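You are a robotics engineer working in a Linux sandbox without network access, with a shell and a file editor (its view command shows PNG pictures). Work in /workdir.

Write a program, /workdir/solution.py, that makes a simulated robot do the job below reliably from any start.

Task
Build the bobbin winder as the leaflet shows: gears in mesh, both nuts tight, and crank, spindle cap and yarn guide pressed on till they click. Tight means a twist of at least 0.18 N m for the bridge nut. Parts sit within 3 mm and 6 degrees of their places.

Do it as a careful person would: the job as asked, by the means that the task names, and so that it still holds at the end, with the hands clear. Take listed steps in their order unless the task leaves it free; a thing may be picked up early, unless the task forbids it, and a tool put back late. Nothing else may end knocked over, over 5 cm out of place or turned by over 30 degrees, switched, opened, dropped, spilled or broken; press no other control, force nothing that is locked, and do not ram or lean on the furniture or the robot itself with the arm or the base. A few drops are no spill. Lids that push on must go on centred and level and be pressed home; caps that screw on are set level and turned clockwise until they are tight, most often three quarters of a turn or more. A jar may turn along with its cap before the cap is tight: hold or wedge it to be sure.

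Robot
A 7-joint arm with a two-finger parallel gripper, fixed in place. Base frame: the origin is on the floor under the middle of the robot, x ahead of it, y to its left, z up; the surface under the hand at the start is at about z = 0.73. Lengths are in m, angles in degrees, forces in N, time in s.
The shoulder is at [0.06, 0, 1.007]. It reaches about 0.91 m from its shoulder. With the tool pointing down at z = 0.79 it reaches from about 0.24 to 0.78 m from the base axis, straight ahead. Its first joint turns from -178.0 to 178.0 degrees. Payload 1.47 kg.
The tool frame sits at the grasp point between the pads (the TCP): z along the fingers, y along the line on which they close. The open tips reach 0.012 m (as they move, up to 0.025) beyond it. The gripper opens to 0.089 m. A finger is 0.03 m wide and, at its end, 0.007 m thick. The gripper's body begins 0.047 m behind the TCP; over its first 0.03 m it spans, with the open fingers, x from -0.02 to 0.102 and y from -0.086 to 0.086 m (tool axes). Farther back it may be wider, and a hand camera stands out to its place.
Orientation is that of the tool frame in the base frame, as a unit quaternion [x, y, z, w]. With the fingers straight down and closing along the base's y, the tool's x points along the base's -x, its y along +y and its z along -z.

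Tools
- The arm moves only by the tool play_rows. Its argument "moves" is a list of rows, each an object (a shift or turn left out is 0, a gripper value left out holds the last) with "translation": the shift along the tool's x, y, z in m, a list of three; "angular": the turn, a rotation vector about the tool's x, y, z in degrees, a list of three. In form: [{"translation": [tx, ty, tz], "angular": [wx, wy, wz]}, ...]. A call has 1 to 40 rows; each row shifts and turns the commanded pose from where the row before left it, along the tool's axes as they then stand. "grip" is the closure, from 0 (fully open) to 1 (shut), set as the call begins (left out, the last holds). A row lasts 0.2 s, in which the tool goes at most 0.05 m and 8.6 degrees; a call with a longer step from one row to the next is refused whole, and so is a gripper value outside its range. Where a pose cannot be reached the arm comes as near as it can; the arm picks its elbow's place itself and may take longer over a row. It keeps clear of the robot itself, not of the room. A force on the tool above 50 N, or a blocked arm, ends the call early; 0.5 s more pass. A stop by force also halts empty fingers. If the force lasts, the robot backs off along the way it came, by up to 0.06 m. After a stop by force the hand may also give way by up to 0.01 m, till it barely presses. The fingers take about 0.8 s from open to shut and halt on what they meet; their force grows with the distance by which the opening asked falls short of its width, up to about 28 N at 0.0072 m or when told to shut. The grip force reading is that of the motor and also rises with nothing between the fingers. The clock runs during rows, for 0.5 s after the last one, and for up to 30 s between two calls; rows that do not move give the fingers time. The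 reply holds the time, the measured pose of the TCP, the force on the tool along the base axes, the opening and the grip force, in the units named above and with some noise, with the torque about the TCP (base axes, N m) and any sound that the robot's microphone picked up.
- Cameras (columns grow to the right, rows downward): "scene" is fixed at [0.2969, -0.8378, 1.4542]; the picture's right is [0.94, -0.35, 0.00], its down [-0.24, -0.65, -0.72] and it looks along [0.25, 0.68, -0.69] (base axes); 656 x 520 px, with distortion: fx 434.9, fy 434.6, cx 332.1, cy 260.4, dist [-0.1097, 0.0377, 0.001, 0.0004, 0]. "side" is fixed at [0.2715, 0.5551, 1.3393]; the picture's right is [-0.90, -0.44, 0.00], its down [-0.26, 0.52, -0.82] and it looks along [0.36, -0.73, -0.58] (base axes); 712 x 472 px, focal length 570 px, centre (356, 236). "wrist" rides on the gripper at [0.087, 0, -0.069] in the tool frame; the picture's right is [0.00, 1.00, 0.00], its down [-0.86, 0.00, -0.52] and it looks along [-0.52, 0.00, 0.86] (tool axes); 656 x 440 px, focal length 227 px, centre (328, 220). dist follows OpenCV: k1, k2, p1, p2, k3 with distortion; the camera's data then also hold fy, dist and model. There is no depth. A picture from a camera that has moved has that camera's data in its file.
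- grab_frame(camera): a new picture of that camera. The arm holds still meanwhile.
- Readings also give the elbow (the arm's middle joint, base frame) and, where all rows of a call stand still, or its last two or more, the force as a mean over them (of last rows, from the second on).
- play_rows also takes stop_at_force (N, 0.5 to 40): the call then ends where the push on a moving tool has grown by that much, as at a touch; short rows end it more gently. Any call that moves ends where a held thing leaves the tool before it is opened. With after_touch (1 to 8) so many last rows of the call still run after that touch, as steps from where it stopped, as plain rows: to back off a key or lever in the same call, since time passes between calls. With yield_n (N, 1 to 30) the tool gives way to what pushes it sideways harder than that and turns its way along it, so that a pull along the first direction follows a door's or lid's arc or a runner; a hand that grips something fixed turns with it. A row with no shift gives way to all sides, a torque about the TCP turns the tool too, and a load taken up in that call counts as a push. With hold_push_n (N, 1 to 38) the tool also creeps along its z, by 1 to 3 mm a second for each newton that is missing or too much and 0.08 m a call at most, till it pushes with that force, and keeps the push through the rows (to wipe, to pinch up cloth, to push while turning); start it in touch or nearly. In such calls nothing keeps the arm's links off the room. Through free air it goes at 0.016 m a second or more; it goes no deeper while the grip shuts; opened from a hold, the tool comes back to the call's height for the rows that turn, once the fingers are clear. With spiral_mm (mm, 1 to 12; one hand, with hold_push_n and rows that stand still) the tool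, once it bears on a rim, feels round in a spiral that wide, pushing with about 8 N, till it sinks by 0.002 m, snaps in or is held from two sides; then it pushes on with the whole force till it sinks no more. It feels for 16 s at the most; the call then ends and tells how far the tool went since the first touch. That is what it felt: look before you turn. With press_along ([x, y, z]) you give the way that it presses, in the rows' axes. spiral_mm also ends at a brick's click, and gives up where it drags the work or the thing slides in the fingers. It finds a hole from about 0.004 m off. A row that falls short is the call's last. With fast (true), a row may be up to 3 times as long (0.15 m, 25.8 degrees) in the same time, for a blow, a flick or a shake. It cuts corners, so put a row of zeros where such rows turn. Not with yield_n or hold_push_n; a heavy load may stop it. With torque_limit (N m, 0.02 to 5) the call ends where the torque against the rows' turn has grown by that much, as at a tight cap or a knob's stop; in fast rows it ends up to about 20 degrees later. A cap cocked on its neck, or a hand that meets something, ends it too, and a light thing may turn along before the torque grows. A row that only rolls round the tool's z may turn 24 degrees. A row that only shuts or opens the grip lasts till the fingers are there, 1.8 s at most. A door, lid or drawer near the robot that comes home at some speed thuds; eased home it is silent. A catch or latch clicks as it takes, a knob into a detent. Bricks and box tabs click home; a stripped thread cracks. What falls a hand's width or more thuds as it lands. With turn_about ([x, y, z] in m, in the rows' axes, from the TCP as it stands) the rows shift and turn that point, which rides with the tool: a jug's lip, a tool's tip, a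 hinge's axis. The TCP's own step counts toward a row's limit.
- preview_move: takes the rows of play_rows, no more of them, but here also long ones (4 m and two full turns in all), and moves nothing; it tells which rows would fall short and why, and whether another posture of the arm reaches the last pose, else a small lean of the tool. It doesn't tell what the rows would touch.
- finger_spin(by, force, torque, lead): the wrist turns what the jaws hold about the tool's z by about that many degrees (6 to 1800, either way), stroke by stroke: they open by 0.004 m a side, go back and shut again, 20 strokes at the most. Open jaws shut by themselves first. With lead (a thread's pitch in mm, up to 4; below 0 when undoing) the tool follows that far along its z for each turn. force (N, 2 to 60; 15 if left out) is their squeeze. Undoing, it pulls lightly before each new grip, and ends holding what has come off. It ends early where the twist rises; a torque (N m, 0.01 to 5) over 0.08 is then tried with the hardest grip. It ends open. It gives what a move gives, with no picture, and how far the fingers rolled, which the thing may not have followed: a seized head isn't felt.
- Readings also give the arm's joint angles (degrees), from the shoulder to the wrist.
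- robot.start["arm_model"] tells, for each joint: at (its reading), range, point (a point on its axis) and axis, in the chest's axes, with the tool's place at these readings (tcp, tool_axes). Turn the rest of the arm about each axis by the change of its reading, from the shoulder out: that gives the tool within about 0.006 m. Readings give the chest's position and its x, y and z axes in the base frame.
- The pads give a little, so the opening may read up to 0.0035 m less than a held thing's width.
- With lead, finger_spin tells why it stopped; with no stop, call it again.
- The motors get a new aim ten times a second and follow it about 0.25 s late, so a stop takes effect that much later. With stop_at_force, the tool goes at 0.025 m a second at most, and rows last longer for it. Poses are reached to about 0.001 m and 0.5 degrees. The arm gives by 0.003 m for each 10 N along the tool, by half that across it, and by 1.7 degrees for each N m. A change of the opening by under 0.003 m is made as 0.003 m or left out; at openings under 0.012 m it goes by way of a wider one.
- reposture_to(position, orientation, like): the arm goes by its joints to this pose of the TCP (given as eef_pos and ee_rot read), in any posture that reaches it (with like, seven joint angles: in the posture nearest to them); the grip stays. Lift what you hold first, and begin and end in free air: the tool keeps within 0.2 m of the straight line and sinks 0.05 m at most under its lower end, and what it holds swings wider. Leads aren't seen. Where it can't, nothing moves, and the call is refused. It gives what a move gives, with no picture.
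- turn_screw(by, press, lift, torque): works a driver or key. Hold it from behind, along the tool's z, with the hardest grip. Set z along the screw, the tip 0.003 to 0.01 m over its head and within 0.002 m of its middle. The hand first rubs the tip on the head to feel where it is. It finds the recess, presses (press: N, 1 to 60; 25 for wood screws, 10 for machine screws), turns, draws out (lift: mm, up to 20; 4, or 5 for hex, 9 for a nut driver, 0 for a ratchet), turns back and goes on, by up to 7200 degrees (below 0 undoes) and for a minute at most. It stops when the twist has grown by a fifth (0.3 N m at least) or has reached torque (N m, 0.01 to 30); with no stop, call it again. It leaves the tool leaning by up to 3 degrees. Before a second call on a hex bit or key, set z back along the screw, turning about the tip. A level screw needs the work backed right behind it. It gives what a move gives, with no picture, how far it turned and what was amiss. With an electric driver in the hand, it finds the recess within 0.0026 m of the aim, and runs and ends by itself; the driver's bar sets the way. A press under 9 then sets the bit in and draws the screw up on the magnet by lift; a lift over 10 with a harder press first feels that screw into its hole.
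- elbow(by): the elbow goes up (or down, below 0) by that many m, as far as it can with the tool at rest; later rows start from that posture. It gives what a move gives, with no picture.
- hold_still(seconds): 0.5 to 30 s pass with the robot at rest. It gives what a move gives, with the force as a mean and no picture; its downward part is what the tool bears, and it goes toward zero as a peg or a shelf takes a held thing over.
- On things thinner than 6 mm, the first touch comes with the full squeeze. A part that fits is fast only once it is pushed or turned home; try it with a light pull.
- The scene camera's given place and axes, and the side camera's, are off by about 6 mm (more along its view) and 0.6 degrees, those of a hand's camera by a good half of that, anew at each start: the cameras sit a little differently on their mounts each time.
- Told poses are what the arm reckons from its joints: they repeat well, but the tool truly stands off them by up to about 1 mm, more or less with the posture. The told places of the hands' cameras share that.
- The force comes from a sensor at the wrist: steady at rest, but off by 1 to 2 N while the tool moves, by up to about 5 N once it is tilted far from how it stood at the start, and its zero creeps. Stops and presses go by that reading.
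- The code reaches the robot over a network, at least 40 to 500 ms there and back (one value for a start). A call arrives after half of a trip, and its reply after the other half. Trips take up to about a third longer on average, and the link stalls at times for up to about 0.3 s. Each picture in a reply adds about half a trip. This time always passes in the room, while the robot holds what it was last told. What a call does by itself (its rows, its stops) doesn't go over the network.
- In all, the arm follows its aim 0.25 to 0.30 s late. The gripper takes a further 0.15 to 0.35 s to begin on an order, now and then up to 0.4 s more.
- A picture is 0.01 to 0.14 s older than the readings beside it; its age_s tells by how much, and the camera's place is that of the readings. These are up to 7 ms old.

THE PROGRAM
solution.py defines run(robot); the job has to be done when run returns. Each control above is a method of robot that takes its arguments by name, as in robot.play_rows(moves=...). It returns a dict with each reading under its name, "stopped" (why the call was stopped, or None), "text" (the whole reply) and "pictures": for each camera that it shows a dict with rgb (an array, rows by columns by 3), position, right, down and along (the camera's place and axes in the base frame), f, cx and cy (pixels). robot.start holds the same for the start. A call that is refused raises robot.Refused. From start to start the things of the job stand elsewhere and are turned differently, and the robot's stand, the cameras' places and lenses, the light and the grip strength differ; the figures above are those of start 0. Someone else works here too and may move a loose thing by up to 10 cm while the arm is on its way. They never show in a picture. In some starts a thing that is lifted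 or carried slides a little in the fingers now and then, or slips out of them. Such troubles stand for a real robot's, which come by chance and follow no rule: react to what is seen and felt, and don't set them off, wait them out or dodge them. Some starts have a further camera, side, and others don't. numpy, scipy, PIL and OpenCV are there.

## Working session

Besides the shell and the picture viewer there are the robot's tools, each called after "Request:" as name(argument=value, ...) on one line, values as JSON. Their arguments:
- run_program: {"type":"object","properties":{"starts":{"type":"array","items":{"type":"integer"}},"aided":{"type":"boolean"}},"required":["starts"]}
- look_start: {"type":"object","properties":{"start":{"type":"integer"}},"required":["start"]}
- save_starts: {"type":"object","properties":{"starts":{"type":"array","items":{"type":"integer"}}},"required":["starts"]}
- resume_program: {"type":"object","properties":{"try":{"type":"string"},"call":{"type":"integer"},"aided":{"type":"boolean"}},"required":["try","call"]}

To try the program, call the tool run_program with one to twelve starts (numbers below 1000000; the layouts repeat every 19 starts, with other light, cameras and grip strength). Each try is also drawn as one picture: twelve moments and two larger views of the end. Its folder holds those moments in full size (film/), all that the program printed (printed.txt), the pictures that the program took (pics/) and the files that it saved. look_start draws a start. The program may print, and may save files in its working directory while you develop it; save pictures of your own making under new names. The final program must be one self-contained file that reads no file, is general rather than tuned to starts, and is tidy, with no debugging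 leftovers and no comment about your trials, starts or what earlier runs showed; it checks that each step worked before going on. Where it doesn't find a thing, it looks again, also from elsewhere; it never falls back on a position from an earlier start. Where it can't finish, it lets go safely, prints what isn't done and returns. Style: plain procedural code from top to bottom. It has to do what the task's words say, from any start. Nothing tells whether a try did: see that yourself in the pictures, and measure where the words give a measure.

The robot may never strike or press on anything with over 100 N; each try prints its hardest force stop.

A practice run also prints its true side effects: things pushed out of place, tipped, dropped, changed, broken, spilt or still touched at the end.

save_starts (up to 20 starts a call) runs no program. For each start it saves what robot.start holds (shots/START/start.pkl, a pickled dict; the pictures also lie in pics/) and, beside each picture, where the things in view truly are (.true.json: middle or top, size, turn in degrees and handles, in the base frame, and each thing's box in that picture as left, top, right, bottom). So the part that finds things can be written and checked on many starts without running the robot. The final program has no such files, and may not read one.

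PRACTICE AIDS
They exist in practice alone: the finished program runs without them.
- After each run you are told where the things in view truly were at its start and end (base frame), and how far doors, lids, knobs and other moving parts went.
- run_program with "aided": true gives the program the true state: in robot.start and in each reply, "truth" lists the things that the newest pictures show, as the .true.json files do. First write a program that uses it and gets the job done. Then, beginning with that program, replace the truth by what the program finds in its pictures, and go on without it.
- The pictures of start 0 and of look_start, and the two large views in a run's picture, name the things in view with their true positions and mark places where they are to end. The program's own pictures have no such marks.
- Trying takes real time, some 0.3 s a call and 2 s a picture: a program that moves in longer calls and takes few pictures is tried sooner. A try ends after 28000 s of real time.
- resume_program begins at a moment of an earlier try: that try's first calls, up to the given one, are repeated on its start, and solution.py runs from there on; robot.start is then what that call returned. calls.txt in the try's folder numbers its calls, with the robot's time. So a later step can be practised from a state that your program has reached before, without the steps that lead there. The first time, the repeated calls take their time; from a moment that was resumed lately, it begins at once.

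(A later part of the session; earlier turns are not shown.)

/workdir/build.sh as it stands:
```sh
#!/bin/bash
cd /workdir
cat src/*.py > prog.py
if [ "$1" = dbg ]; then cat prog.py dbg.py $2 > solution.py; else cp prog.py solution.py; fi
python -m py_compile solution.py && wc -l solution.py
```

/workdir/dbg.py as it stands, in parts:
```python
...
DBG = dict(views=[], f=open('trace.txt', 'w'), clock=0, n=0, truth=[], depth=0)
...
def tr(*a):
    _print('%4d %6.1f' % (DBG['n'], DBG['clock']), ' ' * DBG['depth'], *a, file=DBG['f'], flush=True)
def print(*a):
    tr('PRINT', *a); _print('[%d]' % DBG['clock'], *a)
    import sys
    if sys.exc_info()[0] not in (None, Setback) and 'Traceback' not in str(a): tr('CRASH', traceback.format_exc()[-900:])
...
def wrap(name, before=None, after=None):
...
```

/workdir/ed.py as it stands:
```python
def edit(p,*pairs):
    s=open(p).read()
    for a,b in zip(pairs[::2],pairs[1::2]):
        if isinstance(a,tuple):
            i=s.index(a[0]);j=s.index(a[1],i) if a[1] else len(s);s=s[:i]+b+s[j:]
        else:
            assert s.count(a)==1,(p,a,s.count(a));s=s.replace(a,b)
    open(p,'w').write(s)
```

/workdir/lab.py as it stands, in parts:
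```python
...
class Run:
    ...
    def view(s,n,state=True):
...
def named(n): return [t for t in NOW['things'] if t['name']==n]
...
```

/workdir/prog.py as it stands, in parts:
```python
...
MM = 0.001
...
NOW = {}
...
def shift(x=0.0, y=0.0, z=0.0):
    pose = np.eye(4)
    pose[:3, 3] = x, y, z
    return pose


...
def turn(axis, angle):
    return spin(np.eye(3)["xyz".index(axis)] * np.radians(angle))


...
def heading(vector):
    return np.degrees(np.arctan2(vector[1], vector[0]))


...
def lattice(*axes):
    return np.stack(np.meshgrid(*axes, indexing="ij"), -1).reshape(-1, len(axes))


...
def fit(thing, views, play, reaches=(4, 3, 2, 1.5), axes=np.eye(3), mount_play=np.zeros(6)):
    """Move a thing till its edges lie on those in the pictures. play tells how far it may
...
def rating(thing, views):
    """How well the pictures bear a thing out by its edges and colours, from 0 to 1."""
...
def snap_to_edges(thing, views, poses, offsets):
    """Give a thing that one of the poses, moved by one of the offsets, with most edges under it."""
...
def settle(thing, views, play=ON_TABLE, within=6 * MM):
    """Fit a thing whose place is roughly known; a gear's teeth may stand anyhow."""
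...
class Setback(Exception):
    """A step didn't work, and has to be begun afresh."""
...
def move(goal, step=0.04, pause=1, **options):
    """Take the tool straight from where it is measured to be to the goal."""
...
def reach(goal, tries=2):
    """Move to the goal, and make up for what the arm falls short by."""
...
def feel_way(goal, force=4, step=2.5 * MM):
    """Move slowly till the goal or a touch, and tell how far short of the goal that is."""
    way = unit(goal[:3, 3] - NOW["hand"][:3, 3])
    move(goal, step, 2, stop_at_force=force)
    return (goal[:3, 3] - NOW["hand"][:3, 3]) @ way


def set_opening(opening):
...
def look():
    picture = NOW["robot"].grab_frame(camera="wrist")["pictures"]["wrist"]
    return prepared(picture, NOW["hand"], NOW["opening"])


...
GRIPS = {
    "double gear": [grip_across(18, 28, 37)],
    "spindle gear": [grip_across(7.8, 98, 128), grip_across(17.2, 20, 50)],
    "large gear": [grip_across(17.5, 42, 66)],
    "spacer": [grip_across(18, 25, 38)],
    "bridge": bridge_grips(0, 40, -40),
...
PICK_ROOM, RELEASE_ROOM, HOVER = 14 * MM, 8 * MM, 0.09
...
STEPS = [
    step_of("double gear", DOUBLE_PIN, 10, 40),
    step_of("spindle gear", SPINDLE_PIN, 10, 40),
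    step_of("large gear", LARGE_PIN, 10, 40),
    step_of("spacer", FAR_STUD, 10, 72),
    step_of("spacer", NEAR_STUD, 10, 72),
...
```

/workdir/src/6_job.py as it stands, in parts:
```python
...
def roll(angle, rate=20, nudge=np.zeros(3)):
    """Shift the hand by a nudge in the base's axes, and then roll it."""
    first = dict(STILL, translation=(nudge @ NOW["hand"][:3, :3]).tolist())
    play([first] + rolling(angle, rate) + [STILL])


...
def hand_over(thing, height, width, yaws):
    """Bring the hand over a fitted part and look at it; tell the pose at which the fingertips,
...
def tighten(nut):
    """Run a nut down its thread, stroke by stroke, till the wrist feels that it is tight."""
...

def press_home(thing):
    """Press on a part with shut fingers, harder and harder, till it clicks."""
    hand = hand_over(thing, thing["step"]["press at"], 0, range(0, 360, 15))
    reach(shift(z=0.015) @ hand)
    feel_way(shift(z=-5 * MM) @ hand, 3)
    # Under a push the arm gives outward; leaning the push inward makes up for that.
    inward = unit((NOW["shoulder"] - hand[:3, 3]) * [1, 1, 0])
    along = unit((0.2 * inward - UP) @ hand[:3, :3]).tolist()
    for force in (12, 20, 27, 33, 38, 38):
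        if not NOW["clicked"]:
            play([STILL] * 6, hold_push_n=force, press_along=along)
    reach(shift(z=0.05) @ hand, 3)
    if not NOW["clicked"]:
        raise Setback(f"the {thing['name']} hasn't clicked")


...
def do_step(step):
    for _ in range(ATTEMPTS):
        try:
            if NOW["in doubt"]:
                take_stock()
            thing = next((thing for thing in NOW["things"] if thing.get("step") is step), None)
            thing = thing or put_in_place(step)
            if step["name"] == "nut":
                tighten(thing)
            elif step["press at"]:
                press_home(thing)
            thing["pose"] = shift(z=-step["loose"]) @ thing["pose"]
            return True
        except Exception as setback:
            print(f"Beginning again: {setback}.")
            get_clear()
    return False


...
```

```bash
cd /workdir && cat > t28.py <<'E'
from lab import *
for d in sorted(glob.glob('runs/031*')):
    R=Run(d)
    ns=[v['n'] for v in R.V if any(a=='crank' and c for a,b,c in v['things'])][:1]
    for n in ns:
        v=R.view(n); c=named('crank')[0]; seat=c['pose']
        T=[t for t in v['truth'] if t['name']=='crank']
        out=[]
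        for a in (-25,-15,-10,-6,6,10,15,25):
            c['pose']=seat@turn('z',a)
            settle(c,[v],(1.5,1.5,1.5,0,0,2),2*MM)
            out.append('%.1f (%.2f)'%(heading(c['pose'][:,0]),rating(c,[v])))
        print(d[5:],n,*out,'true',T and T[0]['yaw'])
E
export OMP_NUM_THREADS=1 OPENBLAS_NUM_THREADS=1; python t28.py
```

```text
031_start115 475 -113.4 (0.47) -106.3 (0.44) -99.2 (0.45) -97.0 (0.50) -89.3 (0.74) -82.1 (0.45) -73.6 (0.42) -65.6 (0.45) true -89.0
031_start116 486 -115.6 (0.42) -105.6 (0.41) -97.9 (0.48) -95.4 (0.51) -85.5 (0.54) -81.7 (0.47) -72.4 (0.42) -64.3 (0.44) true -90.0
031_start117 514 -115.5 (0.43) -108.1 (0.39) -98.6 (0.45) -93.1 (0.61) -83.8 (0.44) -82.6 (0.42) -74.3 (0.36) -67.9 (0.39) true -91.0
031_start118 543 -113.9 (0.45) -107.4 (0.42) -99.6 (0.43) -95.9 (0.48) -89.8 (0.73) -83.3 (0.47) -74.0 (0.39) -66.2 (0.43) true -90.0
031_start119 523 -114.8 (0.40) -106.0 (0.39) -97.4 (0.45) -96.2 (0.45) -84.2 (0.44) -78.2 (0.36) -74.9 (0.37) -67.2 (0.44) true -91.0
031_start123 477 -115.2 (0.45) -103.3 (0.40) -98.7 (0.43) -91.5 (0.73) -84.2 (0.46) -78.2 (0.38) -74.1 (0.38) -67.3 (0.42) true -91.0
031_start124 521 -118.4 (0.46) -102.6 (0.39) -101.6 (0.39) -94.1 (0.43) -84.7 (0.70) -84.6 (0.70) -74.6 (0.41) -61.0 (0.46) true -85.0
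031_start129 549 -114.2 (0.47) -106.4 (0.45) -101.2 (0.46) -94.9 (0.55) -85.7 (0.60) -83.1 (0.54) -73.9 (0.44) -64.3 (0.47) true -89.0
```

```bash
cd /workdir && rm -rf src_031 && cp -r src src_031 && python - <<'E'
from ed import edit
edit('src/6_job.py', '''def press_home(thing):
''', '''def crank_error(crank):
    """By how much the crank is seen to be turned anticlockwise from its place."""
    seat, views, span = crank["pose"], [look()], np.linspace(-2 * MM, 2 * MM, 5)
    snap_to_edges(crank, views, [seat @ turn("z", angle) for angle in range(-30, 31, 2)],
                  lattice(span, span, [0]))
    fit(crank, views, (1.5, 1.5, 1.5, 0, 0, 3), (3, 2, 1.5, 1.5))
    seen, crank["pose"] = crank["pose"], seat
    return heading((inv(seat) @ seen)[:, 0])


def point_crank(crank):
    """Turn the crank on its shaft till its knob points as the leaflet shows."""
    width = GRIPS["crank"][0]["width"]
    for allowed in (2.5, 3.5, 5):
        hand = hand_over(crank, 4 * MM, width, (0, 180))
        error = crank_error(crank)
        if abs(error) < allowed:
            return
        reach(shift(z=0.02) @ hand)
        if feel_way(hand, step=4 * MM) > 3 * MM:
            raise Setback("the fingers met something beside the crank")
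        set_opening(0)
        roll(error, 2)
        set_opening(width + RELEASE_ROOM)
        move(shift(z=0.05) @ NOW["hand"], 0.012)
    raise Setback("the crank doesn't point the right way")


def press_home(thing):
''', '''                tighten(thing)
            elif step["press at"]:
''', '''                tighten(thing)
            if step["name"] == "crank":
                point_crank(thing)
            if step["press at"]:
''')
E
cat exp_drop.py; cat > exp_crank.py <<'E'
STEPS[:] = [s for s in STEPS if s['name'] in ('large gear', 'crank')]
wrap('crank_error', after=lambda r, c: '%.1f true %s' % (r, [t['yaw'] for t in DBG['truth'] if t['name'] == 'crank']))
_thread = thread_on
def thread_on(step):
    _thread(step)
    if step['name'] == 'crank':
        a = float(np.random.default_rng().choice([-15, -8, -5, 5, 8, 15])); tr('PRINT inject', a); roll(a, 3)
E
./build.sh dbg exp_crank.py
```

```text
import random
DROP = dict(armed=False, done=set())
ATTEMPTS = 8
_thread_on = thread_on
def thread_on(step):
    rnd = DROP.setdefault('rnd', random.Random(int(NOW['wood'].sum() * 1e5)))
    DROP['armed'] = id(step) not in DROP['done'] and rnd.random() < (0.08 if [s is step for s in STEPS].index(True) < 5 else 0.45)
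    DROP['done'].add(id(step))
    try: _thread_on(step)
    finally: DROP['armed'] = False
_swing = swing_to
def swing_to(pose, joints, halvings=2):
    if DROP['armed'] and NOW['held']:
        DROP['armed'] = False
        share = max(0.05, 1 - DROP['rnd'].uniform(0.015, 0.2) / norm((pose - NOW['hand'])[:3, 3]))
        j = NOW['joints'] + share * (joints - NOW['joints'])
        _swing(arm_at(j)[0], j)
        t = NOW['held']; NOW['held'] = None
        tr('DROP', t['name'], (placed(inv(NOW['base']['pose']), middle_of(t)) * 1e3).round())
        set_opening(t['width'] + 0.012); set_opening(0); NOW['held'] = t; play([STILL])
    _swing(pose, joints, halvings)
def tighten(nut): pass
_find = find_part
def find_part(name, views):
    lost = name in NOW['lost']
    r = _find(name, views)
    if lost:
        T = {tuple(t['centre']): t for v in DBG['views'][-4:] for t in v['truth'] if NAMES.get(t['name'], t['name']) == name}
        tr('FOUND', name, r and ('%.2f' % r['rating'], r['awkward'], (placed(inv(NOW['base']['pose']), middle_of(r)) * 1e3).round(), round(angle_between(r['pose'][:3, 2], UP))), 'TRUE', [((placed(inv(NOW['base']['pose']), np.array(c)) * 1e3).round(), t['tilt']) for c, t in T.items()])
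    return r
2064 solution.py
```

Request:
run_program(starts=[115,116,118,124], aided=true)

```text
start 115: the program ran to its end; ended at 224 s after 129 calls; force stops 0; side effects: none; picture: runs/032_start115/film.png
truly, at the start (base frame, m): spindle gear middle [0.457, -0.043, 0.8], turned -110.0 degrees; double gear middle [0.729, 0.145, 0.748], turned -88.0 degrees; large gear middle [0.488, 0.25, 0.768], turned 28.0 degrees; spacer middle [0.743, 0.074, 0.749], turned -129.0 degrees; spacer middle [0.643, 0.411, 0.749], turned -100.0 degrees; bridge middle [0.702, -0.091, 0.735], turned -89.0 degrees; drive collar middle [0.593, -0.269, 0.736], turned 131.0 degrees; wooden bobbin middle [0.742, -0.431, 0.763], turned -158.0 degrees; tension disc middle [0.596, -0.448, 0.734], turned -66.0 degrees; tension weight middle [0.619, -0.35, 0.739], turned 38.0 degrees; bridge nut middle [0.502, -0.131, 0.736], turned 11.0 degrees; bridge nut middle [0.835, -0.287, 0.736], turned -141.0 degrees; crank middle [0.45, -0.411, 0.741], turned 160.0 degrees; spindle cap middle [0.504, -0.346, 0.739], turned -52.0 degrees; yarn guide middle [0.42, -0.288, 0.738], turned -147.0 degrees; winder base middle [0.613, -0.04, 0.766], turned -90.0 degrees
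truly, at the end (base frame, m): spindle gear middle [0.457, -0.043, 0.8], turned -110.0 degrees; double gear middle [0.729, 0.145, 0.748], turned -88.0 degrees; large gear middle [0.613, 0.032, 0.778], turned -1.0 degrees; spacer middle [0.743, 0.074, 0.749], turned -129.0 degrees; spacer middle [0.643, 0.411, 0.749], turned -100.0 degrees; bridge middle [0.702, -0.091, 0.735], turned -89.0 degrees; drive collar middle [0.593, -0.269, 0.736], turned 131.0 degrees; wooden bobbin middle [0.742, -0.431, 0.763], turned -158.0 degrees; tension disc middle [0.596, -0.448, 0.734], turned -66.0 degrees; tension weight middle [0.619, -0.35, 0.739], turned 38.0 degrees; bridge nut middle [0.502, -0.131, 0.736], turned 11.0 degrees; bridge nut middle [0.835, -0.287, 0.736], turned -141.0 degrees; crank middle [0.613, 0.012, 0.826], turned -90.0 degrees; spindle cap middle [0.504, -0.346, 0.739], turned -52.0 degrees; yarn guide middle [0.42, -0.288, 0.738], turned -147.0 degrees; winder base middle [0.613, -0.04, 0.766], turned -90.0 degrees
[224] The bobbin winder is built.

start 116: the program ran to its end; ended at 247 s after 151 calls; force stops 0; side effects: none; picture: runs/032_start116/film.png
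truly, at the start (base frame, m): spindle gear middle [0.391, 0.195, 0.8], turned -68.0 degrees; double gear middle [0.559, 0.312, 0.748], turned -75.0 degrees; large gear middle [0.354, 0.096, 0.768], turned -8.0 degrees; spacer middle [0.554, 0.204, 0.749], turned 141.0 degrees; spacer middle [0.612, 0.23, 0.749], turned 20.0 degrees; bridge middle [0.697, -0.028, 0.735], turned 76.0 degrees; drive collar middle [0.813, -0.325, 0.736], turned 161.0 degrees; wooden bobbin middle [0.666, -0.469, 0.763], turned -177.0 degrees; tension disc middle [0.624, -0.208, 0.734], turned -99.0 degrees; tension weight middle [0.686, -0.317, 0.739], turned 117.0 degrees; bridge nut middle [0.576, -0.368, 0.736], turned 176.0 degrees; bridge nut middle [0.442, -0.216, 0.736], turned -64.0 degrees; crank middle [0.447, -0.013, 0.741], turned 112.0 degrees; spindle cap middle [0.503, -0.358, 0.739], turned -129.0 degrees; yarn guide middle [0.515, -0.195, 0.738], turned -8.0 degrees; locking pin middle [0.496, 0.503, 0.758], turned -90.0 degrees
truly, at the end (base frame, m): spindle gear middle [0.391, 0.195, 0.8], turned -68.0 degrees; double gear middle [0.559, 0.312, 0.748], turned -75.0 degrees; large gear middle [0.563, 0.082, 0.778], turned -9.0 degrees; spacer middle [0.554, 0.204, 0.749], turned 141.0 degrees; spacer middle [0.612, 0.23, 0.749], turned 20.0 degrees; bridge middle [0.697, -0.028, 0.735], turned 76.0 degrees; drive collar middle [0.813, -0.325, 0.736], turned 161.0 degrees; wooden bobbin middle [0.666, -0.469, 0.763], turned -177.0 degrees; tension disc middle [0.624, -0.208, 0.734], turned -99.0 degrees; tension weight middle [0.686, -0.317, 0.739], turned 117.0 degrees; bridge nut middle [0.576, -0.368, 0.736], turned 176.0 degrees; bridge nut middle [0.442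, -0.216, 0.736], turned -64.0 degrees; crank middle [0.563, 0.062, 0.826], turned -90.0 degrees; spindle cap middle [0.503, -0.358, 0.739], turned -129.0 degrees; yarn guide middle [0.515, -0.195, 0.738], turned -8.0 degrees; winder base middle [0.563, 0.01, 0.766], turned -90.0 degrees
[246] The bobbin winder is built.

start 118: the program ran to its end; ended at 290 s after 151 calls; force stops 0; side effects: none; picture: runs/032_start118/film.png
truly, at the start (base frame, m): spindle gear middle [0.515, 0.126, 0.8], turned 55.0 degrees; double gear middle [0.663, 0.055, 0.748], turned 24.0 degrees; large gear middle [0.338, 0.094, 0.768], turned 24.0 degrees; spacer middle [0.772, 0.056, 0.749], turned -17.0 degrees; spacer middle [0.683, 0.247, 0.749], turned -13.0 degrees; bridge middle [0.732, -0.139, 0.735], turned -97.0 degrees; drive collar middle [0.419, -0.548, 0.736], turned -107.0 degrees; wooden bobbin middle [0.635, -0.577, 0.763], turned -110.0 degrees; tension disc middle [0.773, -0.438, 0.734], turned 133.0 degrees; tension weight middle [0.35, -0.522, 0.739], turned 52.0 degrees; bridge nut middle [0.414, -0.125, 0.736], turned -134.0 degrees; bridge nut middle [0.589, -0.679, 0.736], turned 161.0 degrees; crank middle [0.531, -0.417, 0.741], turned 22.0 degrees; spindle cap middle [0.317, -0.339, 0.739], turned 150.0 degrees; yarn guide middle [0.71, -0.326, 0.738], turned 50.0 degrees; winder base middle [0.563, -0.19, 0.766], turned -90.0 degrees
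truly, at the end (base frame, m): spindle gear middle [0.515, 0.126, 0.8], turned 55.0 degrees; double gear middle [0.663, 0.055, 0.748], turned 24.0 degrees; large gear middle [0.563, -0.118, 0.778], turned -10.0 degrees; spacer middle [0.772, 0.056, 0.749], turned -17.0 degrees; spacer middle [0.683, 0.247, 0.749], turned -13.0 degrees; bridge middle [0.732, -0.139, 0.735], turned -97.0 degrees; drive collar middle [0.419, -0.548, 0.736], turned -107.0 degrees; wooden bobbin middle [0.635, -0.577, 0.763], turned -110.0 degrees; tension disc middle [0.773, -0.438, 0.734], turned 133.0 degrees; tension weight middle [0.35, -0.522, 0.739], turned 52.0 degrees; bridge nut middle [0.414, -0.125, 0.736], turned -134.0 degrees; bridge nut middle [0.589, -0.679, 0.736], turned 161.0 degrees; crank middle [0.563, -0.138, 0.826], turned -90.0 degrees; spindle cap middle [0.317, -0.339, 0.739], turned 150.0 degrees; yarn guide middle [0.71, -0.326, 0.738], turned 50.0 degrees; winder base middle [0.563, -0.19, 0.766], turned -90.0 degrees
[290] The bobbin winder is built.

start 124: the program ran to its end; ended at 306 s after 199 calls; force stops 0; side effects: none; picture: runs/032_start124/film.png
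truly, at the start (base frame, m): spindle gear middle [0.521, 0.355, 0.8], turned 51.0 degrees; double gear middle [0.64, 0.394, 0.748], turned 167.0 degrees; large gear middle [0.496, 0.188, 0.768], turned 179.0 degrees; spacer middle [0.668, 0.254, 0.749], turned -87.0 degrees; spacer middle [0.69, -0.08, 0.749], turned -18.0 degrees; bridge middle [0.765, 0.003, 0.735], turned -94.0 degrees; drive collar middle [0.477, -0.154, 0.736], turned -64.0 degrees; wooden bobbin middle [0.749, -0.339, 0.763], turned -106.0 degrees; tension disc middle [0.404, -0.346, 0.734], turned -46.0 degrees; tension weight middle [0.426, -0.399, 0.739], turned 3.0 degrees; bridge nut middle [0.558, -0.38, 0.736], turned 46.0 degrees; bridge nut middle [0.531, -0.213, 0.736], turned -2.0 degrees; crank middle [0.608, -0.475, 0.741], turned -10.0 degrees; spindle cap middle [0.645, -0.286, 0.739], turned 137.0 degrees; yarn guide middle [0.58, -0.312, 0.738], turned 156.0 degrees; winder base middle [0.613, -0.04, 0.766], turned -90.0 degrees
truly, at the end (base frame, m): spindle gear middle [0.521, 0.355, 0.8], turned 51.0 degrees; double gear middle [0.64, 0.394, 0.748], turned 167.0 degrees; large gear middle [0.613, 0.032, 0.778], turned 151.0 degrees; spacer middle [0.668, 0.254, 0.749], turned -87.0 degrees; spacer middle [0.69, -0.08, 0.749], turned -18.0 degrees; bridge middle [0.765, 0.003, 0.735], turned -94.0 degrees; drive collar middle [0.477, -0.154, 0.736], turned -64.0 degrees; wooden bobbin middle [0.749, -0.339, 0.763], turned -106.0 degrees; tension disc middle [0.404, -0.346, 0.734], turned -46.0 degrees; tension weight middle [0.426, -0.399, 0.739], turned 3.0 degrees; bridge nut middle [0.558, -0.38, 0.736], turned 46.0 degrees; bridge nut middle [0.531, -0.213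, 0.736], turned -2.0 degrees; crank middle [0.613, 0.012, 0.826], turned -90.0 degrees; spindle cap middle [0.645, -0.286, 0.739], turned 137.0 degrees; yarn guide middle [0.58, -0.312, 0.738], turned 156.0 degrees; winder base middle [0.613, -0.04, 0.766], turned -90.0 degrees
[86] Beginning again: something is no longer where it was.
[306] The bobbin winder is built.
```

```bash
cd /workdir && grep -h -E "inject|CRANK_ERROR|PRINT" runs/032_*/trace.txt | cut -c1-150
```

```text
  95  174.3   PRINT inject 15.0
 103  183.1   CRANK_ERROR -> -13.0 true [-103.0] (1s)
 114  199.5   CRANK_ERROR -> 0.4 true [-90.0] (1s)
 129  224.3  PRINT The bobbin winder is built.
 114  198.4   PRINT inject -5.0
 122  205.5   CRANK_ERROR -> 6.8 true [-83.0] (1s)
 133  219.6   CRANK_ERROR -> 0.2 true [-90.0] (1s)
 150  246.8  PRINT The bobbin winder is built.
 117  235.4   PRINT inject 8.0
 125  247.7   CRANK_ERROR -> -6.8 true [-97.0] (1s)
 135  262.8   CRANK_ERROR -> -0.2 true [-90.0] (1s)
 150  290.3  PRINT The bobbin winder is built.
  47   86.4   PRINT Beginning again: something is no longer where it was.
 163  257.5   PRINT inject -15.0
 171  265.5   CRANK_ERROR -> 14.4 true [-75.0] (1s)
 182  280.3   CRANK_ERROR -> -0.1 true [-90.0] (1s)
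 199  306.2  PRINT The bobbin winder is built.
```

```bash
cd /workdir && ./build.sh dbg exp_drop.py
```

```text
2088 solution.py
```

Request:
run_program(starts=[114,120,121,122,125,126,127,128], aided=true)

```text
start 114: the program ran to its end; ended at 2684 s after 1433 calls; force stops 0; side effects: none; picture: runs/033_start114/film.png
truly, at the start (base frame, m): spindle gear middle [0.881, 0.115, 0.8], turned -85.0 degrees; double gear middle [0.657, 0.035, 0.748], turned 17.0 degrees; large gear middle [0.547, 0.18, 0.77], turned -1.0 degrees; spacer middle [0.743, -0.128, 0.749], turned 8.0 degrees; spacer middle [0.452, -0.125, 0.749], turned -8.0 degrees; bridge middle [0.677, -0.188, 0.735], turned 85.0 degrees; drive collar middle [0.614, -0.414, 0.736], turned -91.0 degrees; wooden bobbin middle [0.548, -0.513, 0.763], turned 70.0 degrees; tension disc middle [0.43, -0.558, 0.734], turned 52.0 degrees; tension weight middle [0.496, -0.396, 0.739], turned 40.0 degrees; bridge nut middle [0.424, -0.194, 0.736], turned 1.0 degrees; bridge nut middle [0.368, -0.32, 0.736], turned -118.0 degrees; crank middle [0.382, -0.426, 0.741], turned 22.0 degrees; spindle cap middle [0.56, -0.459, 0.739], turned -166.0 degrees; yarn guide middle [0.639, -0.496, 0.738], turned 14.0 degrees; winder base middle [0.563, -0.19, 0.766], turned -90.0 degrees
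truly, at the end (base frame, m): spindle gear middle [0.561, -0.23, 0.81], turned -15.0 degrees; double gear middle [0.561, -0.178, 0.758], turned -2.0 degrees; large gear middle [0.562, -0.118, 0.778], turned -31.0 degrees; spacer middle [0.56, -0.272, 0.759], turned 128.0 degrees; spacer middle [0.563, -0.055, 0.759], turned 96.0 degrees; bridge middle [0.562, -0.163, 0.783], turned -90.0 degrees; drive collar middle [0.614, -0.414, 0.736], turned -91.0 degrees; wooden bobbin middle [0.548, -0.513, 0.763], turned 70.0 degrees; tension disc middle [0.43, -0.558, 0.734], turned 52.0 degrees; tension weight middle [0.499, -0.401, 0.739], turned 40.0 degrees; bridge nut middle [0.56, -0.272, 0.8], turned -22.0 degrees; bridge nut middle [0.562, -0.055, 0.8], turned -72.0 degrees; crank middle [0.382, -0.426, 0.741], turned 22.0 degrees; spindle cap middle [0.56, -0.459, 0.739], turned -166.0 degrees; yarn guide middle [0.639, -0.496, 0.738], turned 14.0 degrees; forked post middle [0.493, 0.42, 0.775], turned -90.0 degrees
[181] Beginning again: something is no longer where it was.
[339] Beginning again: something is no longer where it was.
[391] One view is left out: the arm refused a move (it found no way there; nothing moved).
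[556] Beginning again: the spacer needed a second look.
[612] Beginning again: the bridge had to be pushed clear.
[721] Beginning again: the bridge had to be pushed clear.
[835] Beginning again: the bridge had to be pushed clear.
[946] Beginning again: the bridge had to be pushed clear.
[1062] Beginning again: the bridge had to be pushed clear.
[1174] Beginning again: the bridge had to be pushed clear.
[1291] Beginning again: the bridge had to be pushed clear.
[1469] Beginning again: the nut slipped out of the fingers.
[1524] One view is left out: the arm refused a move (it found no way there; nothing moved).
[1557] Beginning again: the nut rests otherwise than it seemed.
[1668] Beginning again: something lies where the nut was to be set down.
[1726] One view is left out: the arm refused a move (it found no way there; nothing moved).
[1772] Beginning again: the nut slipped out of the fingers.
[1825] One view is left out: the arm refused a move (it found no way there; nothing moved).
[1911] Beginning again: something lies where the nut was to be set down.
[1921] While getting clear: something lies where the nut was to be set down.
[1983] One view is left out: the arm refused a move (it found no way there; nothing moved).
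[2096] Beginning again: the crank isn't in sight.
[2167] Beginning again: the crank isn't in sight.
[2237] Beginning again: the crank isn't in sight.
[2311] Beginning again: the crank isn't in sight.
[2402] Beginning again: the crank isn't in sight.
[2484] Beginning again: the crank isn't in sight.
[2556] Beginning again: the crank isn't in sight.
[2645] Beginning again: the crank isn't in sight.
[2683] Not done: crank, drive collar, bobbin, spindle cap, tension disc, yarn guide, tension weight.

start 120: the program ran to its end; ended at 1383 s after 853 calls; force stops 0; side effects: none; picture: runs/033_start120/film.png
truly, at the start (base frame, m): spindle gear middle [0.473, 0.347, 0.8], turned -23.0 degrees; double gear middle [0.707, 0.549, 0.748], turned -97.0 degrees; large gear middle [0.424, 0.154, 0.768], turned -79.0 degrees; spacer middle [0.563, 0.455, 0.749], turned -145.0 degrees; spacer middle [0.632, 0.401, 0.749], turned -156.0 degrees; bridge middle [0.69, 0.091, 0.735], turned -72.0 degrees; drive collar middle [0.629, -0.343, 0.736], turned -95.0 degrees; wooden bobbin middle [0.561, -0.135, 0.763], turned 37.0 degrees; tension disc middle [0.549, -0.276, 0.734], turned -83.0 degrees; tension weight middle [0.625, -0.141, 0.739], turned -59.0 degrees; bridge nut middle [0.699, -0.357, 0.736], turned 75.0 degrees; bridge nut middle [0.394, -0.167, 0.736], turned -174.0 degrees; crank middle [0.466, -0.136, 0.741], turned 89.0 degrees; spindle cap middle [0.662, -0.28, 0.739], turned -135.0 degrees; yarn guide middle [0.742, -0.117, 0.738], turned -19.0 degrees
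truly, at the end (base frame, m): spindle gear middle [0.563, 0.069, 0.81], turned -72.0 degrees; double gear middle [0.563, 0.122, 0.758], turned -95.0 degrees; large gear middle [0.563, 0.182, 0.778], turned -88.0 degrees; spacer middle [0.563, 0.028, 0.759], turned -130.0 degrees; spacer middle [0.563, 0.245, 0.759], turned -96.0 degrees; bridge middle [0.563, 0.137, 0.783], turned -90.0 degrees; drive collar middle [0.563, 0.069, 0.798], turned -22.0 degrees; wooden bobbin middle [0.563, 0.069, 0.837], turned 68.0 degrees; tension disc middle [0.549, -0.276, 0.734], turned -83.0 degrees; tension weight middle [0.625, -0.141, 0.739], turned -59.0 degrees; bridge nut middle [0.563, 0.028, 0.8], turned -180.0 degrees; bridge nut middle [0.563, 0.245, 0.8], turned 157.0 degrees; crank middle [0.563, 0.162, 0.826], turned -90.0 degrees; spindle cap middle [0.602, 0.018, 0.749], turned -99.0 degrees; yarn guide middle [0.742, -0.117, 0.738], turned -19.0 degrees; winder base middle [0.563, 0.11, 0.766], turned -90.0 degrees
truly, parts that move: light switch rocker turns from -7 (shut) to 7 (open) degrees: 7 at the start, 7 to 7 on the way, 7 at the end
[291] Beginning again: the bridge slipped out of the fingers.
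[408] Beginning again: the nut slipped out of the fingers.
[474] Beginning again: the nut rests otherwise than it seemed.
[492] Beginning again: the nut rests otherwise than it seemed.
[878] Beginning again: the spindle cap slipped out of the fingers.
[932] Beginning again: the spindle cap can't be reached.
[1000] Beginning again: the spindle cap can't be reached.
[1072] Beginning again: the spindle cap can't be reached.
[1141] Beginning again: the spindle cap can't be reached.
[1211] Beginning again: the spindle cap can't be reached.
[1280] Beginning again: the spindle cap can't be reached.
[1353] Beginning again: the spindle cap can't be reached.
[1383] Not done: spindle cap, tension disc, yarn guide, tension weight.

start 121: the program ran to its end; ended at 2077 s after 1299 calls; force stops 0; side effects: none; picture: runs/033_start121/film.png
truly, at the start (base frame, m): spindle gear middle [0.787, 0.47, 0.8], turned 137.0 degrees; double gear middle [0.64, 0.337, 0.748], turned 9.0 degrees; large gear middle [0.431, 0.323, 0.768], turned -98.0 degrees; spacer middle [0.561, 0.401, 0.749], turned -4.0 degrees; spacer middle [0.705, 0.24, 0.749], turned -167.0 degrees; bridge middle [0.673, 0.046, 0.735], turned -87.0 degrees; drive collar middle [0.636, -0.178, 0.736], turned 50.0 degrees; wooden bobbin middle [0.645, -0.3, 0.763], turned -23.0 degrees; tension disc middle [0.413, -0.174, 0.734], turned -2.0 degrees; tension weight middle [0.718, -0.41, 0.739], turned 152.0 degrees; bridge nut middle [0.724, -0.115, 0.736], turned -68.0 degrees; bridge nut middle [0.523, -0.316, 0.736], turned 23.0 degrees; crank middle [0.539, -0.147, 0.741], turned -30.0 degrees; spindle cap middle [0.416, -0.027, 0.739], turned 96.0 degrees; yarn guide middle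 [0.592, -0.235, 0.738], turned -73.0 degrees; locking pin middle [0.496, 0.553, 0.758], turned -90.0 degrees
truly, at the end (base frame, m): spindle gear middle [0.561, 0.02, 0.81], turned 117.0 degrees; double gear middle [0.562, 0.072, 0.758], turned -7.0 degrees; large gear middle [0.562, 0.132, 0.778], turned -128.0 degrees; spacer middle [0.561, -0.022, 0.759], turned 10.0 degrees; spacer middle [0.562, 0.194, 0.759], turned -95.0 degrees; bridge middle [0.562, 0.087, 0.783], turned -91.0 degrees; drive collar middle [0.562, 0.02, 0.798], turned 87.0 degrees; wooden bobbin middle [0.562, 0.019, 0.837], turned 20.0 degrees; tension disc middle [0.533, -0.07, 0.774], turned 11.0 degrees; tension weight middle [0.533, -0.07, 0.788], turned -148.0 degrees; bridge nut middle [0.561, -0.022, 0.8], turned -8.0 degrees; bridge nut middle [0.563, 0.195, 0.8], turned 67.0 degrees; crank middle [0.561, 0.112, 0.826], turned -93.0 degrees; spindle cap middle [0.561, 0.02, 0.88], turned 107.0 degrees; yarn guide middle [0.588, -0.07, 0.775], turned -114.0 degrees; winder base middle [0.561, 0.06, 0.766], turned -90.0 degrees
truly, parts that move: light switch rocker turns from -7 (shut) to 7 (open) degrees: 7 at the start, 7 to 7 on the way, 7 at the end
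[162] Beginning again: something lies where the spindle gear was to be set down.
[180] While getting clear: something lies where the spindle gear was to be set down.
[196] While getting clear: something lies where the spindle gear was to be set down.
[212] While getting clear: something lies where the spindle gear was to be set down.
[430] Beginning again: something is no longer where it was.
[503] Beginning again: the bridge slipped out of the fingers.
[582] Beginning again: the bridge slipped out of the fingers.
[697] Beginning again: the nut slipped out of the fingers.
[780] Beginning again: something is no longer where it was.
[1029] Beginning again: the nut slipped out of the fingers.
[1109] Beginning again: the nut slipped out of the fingers.
[1296] Beginning again: the nut needed a second look.
[1355] Beginning again: the crank slipped out of the fingers.
[1729] Beginning again: the tension disc slipped out of the fingers.
[1838] Beginning again: the yarn guide slipped out of the fingers.
[1949] Beginning again: the yarn guide needed a second look.
[2069] Beginning again: the tension weight needed a second look.
[2076] The bobbin winder is built.

start 122: the program ran to its end; ended at 2035 s after 1262 calls; force stops 0; side effects: bw guide on the floor; picture: runs/033_start122/film.png
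truly, at the start (base frame, m): spindle gear middle [0.474, 0.406, 0.8], turned 82.0 degrees; double gear middle [0.362, 0.128, 0.748], turned -32.0 degrees; large gear middle [0.593, 0.293, 0.768], turned -85.0 degrees; spacer middle [0.701, 0.271, 0.749], turned -157.0 degrees; spacer middle [0.676, 0.432, 0.749], turned -76.0 degrees; bridge middle [0.7, 0.045, 0.735], turned -98.0 degrees; drive collar middle [0.463, -0.359, 0.736], turned 3.0 degrees; wooden bobbin middle [0.405, 0.01, 0.763], turned 5.0 degrees; tension disc middle [0.751, -0.342, 0.734], turned -97.0 degrees; tension weight middle [0.382, -0.439, 0.739], turned 13.0 degrees; bridge nut middle [0.713, -0.242, 0.736], turned 107.0 degrees; bridge nut middle [0.337, -0.381, 0.736], turned -68.0 degrees; crank middle [0.683, -0.442, 0.741], turned 34.0 degrees; spindle cap middle [0.615, -0.464, 0.739], turned -49.0 degrees; yarn guide middle [0.591, -0.315, 0.738], turned -101.0 degrees
truly, at the end (base frame, m): spindle gear middle [0.562, -0.03, 0.81], turned 9.0 degrees; double gear middle [0.562, 0.023, 0.758], turned -46.0 degrees; large gear middle [0.561, 0.083, 0.778], turned -104.0 degrees; spacer middle [0.561, 0.146, 0.759], turned -11.0 degrees; spacer middle [0.562, -0.072, 0.759], turned -139.0 degrees; bridge middle [0.561, 0.037, 0.783], turned -89.0 degrees; drive collar middle [0.563, -0.03, 0.798], turned 120.0 degrees; wooden bobbin middle [0.563, -0.03, 0.837], turned 7.0 degrees; tension disc middle [0.535, -0.12, 0.775], turned -150.0 degrees; tension weight middle [0.382, -0.439, 0.739], turned 13.0 degrees; bridge nut middle [0.56, 0.145, 0.8], turned -178.0 degrees; bridge nut middle [0.563, -0.072, 0.8], turned -38.0 degrees; crank middle [0.561, 0.063, 0.826],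 turned -90.0 degrees; spindle cap middle [0.562, -0.03, 0.88], turned -26.0 degrees; yarn guide middle [0.498, -0.54, 0.008], turned -47.0 degrees; bobbin winder leaflet middle [0.872, 0.049, 0.863], turned -88.0 degrees
truly, parts that move: light switch rocker turns from -7 (shut) to 7 (open) degrees: 7 at the start, 7 to 7 on the way, 7 at the end
[129] Beginning again: the spindle gear slipped out of the fingers.
[299] Beginning again: the spacer slipped out of the fingers.
[509] Beginning again: the spacer slipped out of the fingers.
[693] Beginning again: the bridge slipped out of the fingers.
[1090] Beginning again: the crank needed a second look.
[1120] Beginning again: the fingers met something beside the crank.
[1408] Beginning again: the tension disc slipped out of the fingers.
[1549] Beginning again: the yarn guide slipped out of the fingers.
[1629] Beginning again: something is no longer where it was.
[1682] Beginning again: the yarn guide can't be reached.
[1760] Beginning again: the yarn guide can't be reached.
[1816] Beginning again: the yarn guide can't be reached.
[1916] Beginning again: the yarn guide had to be pushed clear.
[1961] Beginning again: the yarn guide can't be reached.
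[2015] Beginning again: the yarn guide can't be reached.
[2035] Not done: yarn guide, tension weight.

start 125: the program ran to its end; ended at 1256 s after 797 calls; force stops 0; side effects: none; picture: runs/033_start125/film.png
truly, at the start (base frame, m): spindle gear middle [0.568, 0.455, 0.8], turned -154.0 degrees; double gear middle [0.387, 0.224, 0.748], turned -62.0 degrees; large gear middle [0.761, 0.424, 0.768], turned 87.0 degrees; spacer middle [0.631, 0.402, 0.749], turned 120.0 degrees; spacer middle [0.669, 0.492, 0.749], turned 85.0 degrees; bridge middle [0.668, 0.141, 0.735], turned -96.0 degrees; drive collar middle [0.675, -0.034, 0.736], turned -130.0 degrees; wooden bobbin middle [0.532, -0.101, 0.763], turned -59.0 degrees; tension disc middle [0.671, -0.301, 0.734], turned -25.0 degrees; tension weight middle [0.527, -0.404, 0.739], turned 154.0 degrees; bridge nut middle [0.421, -0.085, 0.736], turned 108.0 degrees; bridge nut middle [0.483, -0.169, 0.736], turned -9.0 degrees; crank middle [0.428, 0.096, 0.741], turned 74.0 degrees; spindle cap middle [0.828, -0.217, 0.739], turned -104.0 degrees; yarn guide middle [0.685, -0.196, 0.738], turned -155.0 degrees
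truly, at the end (base frame, m): spindle gear middle [0.563, 0.07, 0.81], turned -169.0 degrees; double gear middle [0.563, 0.122, 0.758], turned -96.0 degrees; large gear middle [0.562, 0.182, 0.778], turned 133.0 degrees; spacer middle [0.563, 0.246, 0.759], turned 180.0 degrees; spacer middle [0.563, 0.028, 0.759], turned 163.0 degrees; bridge middle [0.563, 0.137, 0.783], turned -90.0 degrees; drive collar middle [0.675, -0.034, 0.736], turned -130.0 degrees; wooden bobbin middle [0.532, -0.101, 0.763], turned -59.0 degrees; tension disc middle [0.671, -0.301, 0.734], turned -25.0 degrees; tension weight middle [0.527, -0.404, 0.739], turned 154.0 degrees; bridge nut middle [0.563, 0.245, 0.8], turned 153.0 degrees; bridge nut middle [0.563, 0.028, 0.8], turned -4.0 degrees; crank middle [0.58, 0.174, 0.827], turned -25.0 degrees; spindle cap middle [0.828, -0.217, 0.739], turned -104.0 degrees; yarn guide middle [0.685, -0.196, 0.738], turned -155.0 degrees; winder base middle [0.563, 0.11, 0.766], turned -90.0 degrees
truly, parts that move: light switch rocker turns from -7 (shut) to 7 (open) degrees: 7 at the start, 7 to 7 on the way, 7 at the end
[204] Beginning again: the spindle gear doesn't go home.
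[215] While getting clear: something lies where the spindle gear was to be set down.
[231] While getting clear: something lies where the spindle gear was to be set down.
[247] While getting clear: something lies where the spindle gear was to be set down.
[373] Beginning again: something lies where the large gear was to be set down.
[385] While getting clear: something lies where the large gear was to be set down.
[398] While getting clear: something lies where the large gear was to be set down.
[412] While getting clear: something lies where the large gear was to be set down.
[459] One view is left out: the arm refused a move (it found no way there; nothing moved).
[507] Beginning again: something is no longer where it was.
[647] Beginning again: the spacer slipped out of the fingers.
[860] Beginning again: the nut slipped out of the fingers.
[966] Beginning again: the crank slipped out of the fingers.
[1036] Beginning again: the crank slipped out of the fingers.
[1177] Beginning again: the fingers met something beside the crank.
[1188] Beginning again: the fingers met something beside the crank.
[1199] Beginning again: the fingers met something beside the crank.
[1209] Beginning again: the fingers met something beside the crank.
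[1237] Beginning again: the fingers met something beside the crank.
[1249] Beginning again: the fingers met something beside the crank.
[1255] Not done: crank, drive collar, bobbin, spindle cap, tension disc, yarn guide, tension weight.

start 126: the program ran to its end; ended at 1834 s after 1040 calls; force stops 0; side effects: none; picture: runs/033_start126/film.png
truly, at the start (base frame, m): spindle gear middle [0.639, 0.303, 0.8], turned 89.0 degrees; double gear middle [0.711, 0.135, 0.748], turned 149.0 degrees; large gear middle [0.756, 0.317, 0.768], turned 123.0 degrees; spacer middle [0.606, 0.387, 0.749], turned 125.0 degrees; spacer middle [0.476, 0.285, 0.749], turned 59.0 degrees; bridge middle [0.743, -0.146, 0.735], turned -75.0 degrees; drive collar middle [0.593, -0.321, 0.736], turned -5.0 degrees; wooden bobbin middle [0.818, -0.356, 0.763], turned 121.0 degrees; tension disc middle [0.537, -0.343, 0.734], turned -143.0 degrees; tension weight middle [0.439, -0.354, 0.739], turned 113.0 degrees; bridge nut middle [0.528, -0.255, 0.736], turned 84.0 degrees; bridge nut middle [0.5, -0.154, 0.736], turned 85.0 degrees; crank middle [0.559, -0.53, 0.741], turned -86.0 degrees; spindle cap middle [0.589, -0.417, 0.739], turned 157.0 degrees; yarn guide middle [0.682, -0.351, 0.738], turned -133.0 degrees; winder base middle [0.613, -0.09, 0.766], turned -90.0 degrees
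truly, at the end (base frame, m): spindle gear middle [0.613, -0.13, 0.81], turned 58.0 degrees; double gear middle [0.612, -0.078, 0.758], turned 114.0 degrees; large gear middle [0.612, -0.018, 0.778], turned 83.0 degrees; spacer middle [0.612, -0.171, 0.759], turned 170.0 degrees; spacer middle [0.611, 0.045, 0.759], turned 119.0 degrees; bridge middle [0.612, -0.063, 0.783], turned -90.0 degrees; drive collar middle [0.613, -0.131, 0.798], turned 2.0 degrees; wooden bobbin middle [0.613, -0.13, 0.837], turned -111.0 degrees; tension disc middle [0.585, -0.219, 0.774], turned 172.0 degrees; tension weight middle [0.586, -0.22, 0.788], turned 128.0 degrees; bridge nut middle [0.611, 0.045, 0.8], turned 99.0 degrees; bridge nut middle [0.613, -0.172, 0.8], turned -169.0 degrees; crank middle [0.612, -0.038, 0.826], turned -90.0 degrees; spindle cap middle [0.613, -0.13, 0.88], turned -163.0 degrees; yarn guide middle [0.641, -0.219, 0.775], turned -91.0 degrees; winder base middle [0.612, -0.09, 0.766], turned -90.0 degrees
[353] Beginning again: the bridge slipped out of the fingers.
[456] Beginning again: the bridge had to be pushed clear.
[642] Beginning again: the bridge had to be pushed clear.
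[732] Beginning again: the bridge had to be pushed clear.
[871] Beginning again: the nut slipped out of the fingers.
[1022] Beginning again: the nut stands a little elsewhere.
[1046] Beginning again: the nut slipped out of the fingers.
[1120] Beginning again: the nut rests otherwise than it seemed.
[1430] Beginning again: the bobbin slipped out of the fingers.
[1768] Beginning again: the yarn guide needed a second look.
[1833] The bobbin winder is built.

start 127: the program ran to its end; ended at 1531 s after 975 calls; force stops 0; side effects: none; picture: runs/033_start127/film.png
truly, at the start (base frame, m): spindle gear middle [0.741, 0.21, 0.8], turned -12.0 degrees; double gear middle [0.615, 0.243, 0.748], turned 46.0 degrees; large gear middle [0.371, 0.106, 0.768], turned -147.0 degrees; spacer middle [0.6, 0.397, 0.749], turned -13.0 degrees; spacer middle [0.651, 0.381, 0.749], turned -144.0 degrees; bridge middle [0.669, 0.048, 0.735], turned -90.0 degrees; drive collar middle [0.457, 0.008, 0.736], turned 14.0 degrees; wooden bobbin middle [0.618, -0.228, 0.763], turned -20.0 degrees; tension disc middle [0.822, -0.305, 0.734], turned 128.0 degrees; tension weight middle [0.372, -0.325, 0.739], turned 98.0 degrees; bridge nut middle [0.591, -0.444, 0.736], turned -108.0 degrees; bridge nut middle [0.551, -0.293, 0.736], turned 81.0 degrees; crank middle [0.54, -0.374, 0.741], turned 164.0 degrees; spindle cap middle [0.399, -0.218, 0.739], turned 104.0 degrees; yarn guide middle [0.381, -0.02, 0.738], turned 167.0 degrees
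truly, at the end (base frame, m): spindle gear middle [0.563, -0.03, 0.81], turned -15.0 degrees; double gear middle [0.563, 0.022, 0.758], turned 26.0 degrees; large gear middle [0.563, 0.082, 0.778], turned -149.0 degrees; spacer middle [0.563, -0.071, 0.759], turned 2.0 degrees; spacer middle [0.562, 0.145, 0.759], turned -55.0 degrees; bridge middle [0.562, 0.038, 0.783], turned -90.0 degrees; drive collar middle [0.564, -0.03, 0.798], turned -47.0 degrees; wooden bobbin middle [0.564, -0.03, 0.837], turned -5.0 degrees; tension disc middle [0.536, -0.12, 0.774], turned -67.0 degrees; tension weight middle [0.535, -0.119, 0.788], turned 136.0 degrees; bridge nut middle [0.563, -0.072, 0.8], turned 170.0 degrees; bridge nut middle [0.563, 0.145, 0.8], turned 142.0 degrees; crank middle [0.564, 0.062, 0.826], turned -89.0 degrees; spindle cap middle [0.563, -0.03, 0.88], turned -167.0 degrees; yarn guide middle [0.591, -0.12, 0.775], turned -60.0 degrees; winder base middle [0.563, 0.01, 0.766], turned -90.0 degrees
[387] Beginning again: the nut slipped out of the fingers.
[493] Beginning again: the nut rests otherwise than it seemed.
[538] Beginning again: something is no longer where it was.
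[818] Beginning again: something is no longer where it was.
[896] Beginning again: the spindle cap slipped out of the fingers.
[1163] Beginning again: the tension disc slipped out of the fingers.
[1247] Beginning again: the tension disc slipped out of the fingers.
[1424] Beginning again: the tension weight slipped out of the fingers.
[1489] Beginning again: the tension weight rests otherwise than it seemed.
[1530] The bobbin winder is built.

start 128: the program ran to its end; ended at 1138 s after 576 calls; force stops 0; side effects: none; picture: runs/033_start128/film.png
truly, at the start (base frame, m): spindle gear middle [0.446, 0.381, 0.8], turned 62.0 degrees; double gear middle [0.425, 0.467, 0.748], turned -176.0 degrees; large gear middle [0.41, 0.255, 0.768], turned 92.0 degrees; spacer middle [0.548, 0.491, 0.749], turned -163.0 degrees; spacer middle [0.58, 0.417, 0.749], turned -88.0 degrees; bridge middle [0.692, 0.243, 0.735], turned -108.0 degrees; drive collar middle [0.596, -0.065, 0.736], turned -32.0 degrees; wooden bobbin middle [0.74, -0.079, 0.763], turned 134.0 degrees; tension disc middle [0.454, 0.168, 0.734], turned 19.0 degrees; tension weight middle [0.757, -0.149, 0.739], turned 115.0 degrees; bridge nut middle [0.472, -0.087, 0.736], turned 108.0 degrees; bridge nut middle [0.483, -0.145, 0.736], turned -139.0 degrees; crank middle [0.847, -0.117, 0.741], turned 24.0 degrees; spindle cap middle [0.436, 0.063, 0.739], turned -162.0 degrees; yarn guide middle [0.543, -0.268, 0.738], turned -114.0 degrees; winder base middle [0.563, 0.21, 0.766], turned -90.0 degrees
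truly, at the end (base frame, m): spindle gear middle [0.563, 0.17, 0.81], turned 6.0 degrees; double gear middle [0.563, 0.222, 0.758], turned 174.0 degrees; large gear middle [0.563, 0.282, 0.778], turned 82.0 degrees; spacer middle [0.563, 0.129, 0.759], turned -144.0 degrees; spacer middle [0.563, 0.345, 0.759], turned -44.0 degrees; bridge middle [0.563, 0.236, 0.783], turned -90.0 degrees; drive collar middle [0.596, -0.065, 0.736], turned -32.0 degrees; wooden bobbin middle [0.74, -0.079, 0.763], turned 134.0 degrees; tension disc middle [0.454, 0.168, 0.734], turned 19.0 degrees; tension weight middle [0.757, -0.149, 0.739], turned 115.0 degrees; bridge nut middle [0.563, 0.345, 0.8], turned 109.0 degrees; bridge nut middle [0.361, -0.159, 0.736], turned -25.0 degrees; crank middle [0.847, -0.117, 0.741], turned 24.0 degrees; spindle cap middle [0.436, 0.063, 0.739], turned -162.0 degrees; yarn guide middle [0.543, -0.268, 0.738], turned -114.0 degrees; winder base middle [0.563, 0.21, 0.766], turned -90.0 degrees
truly, parts that move: light switch rocker turns from -7 (shut) to 7 (open) degrees: 7 at the start, 7 to 7 on the way, 7 at the end
[387] Beginning again: the bridge slipped out of the fingers.
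[501] Beginning again: the bridge had to be pushed clear.
[634] Beginning again: the bridge had to be pushed clear.
[740] Beginning again: the bridge slipped out of the fingers.
[928] Beginning again: the nut slipped out of the fingers.
[1015] Beginning again: the nut rests otherwise than it seemed.
[1032] Beginning again: the nut rests otherwise than it seemed.
[1054] Beginning again: the nut rests otherwise than it seemed.
[1070] Beginning again: the nut rests otherwise than it seemed.
[1091] Beginning again: the nut rests otherwise than it seemed.
[1108] Beginning again: the nut rests otherwise than it seemed.
[1128] Beginning again: the nut rests otherwise than it seemed.
[1137] Not done: nut, crank, drive collar, bobbin, spindle cap, tension disc, yarn guide, tension weight.
```

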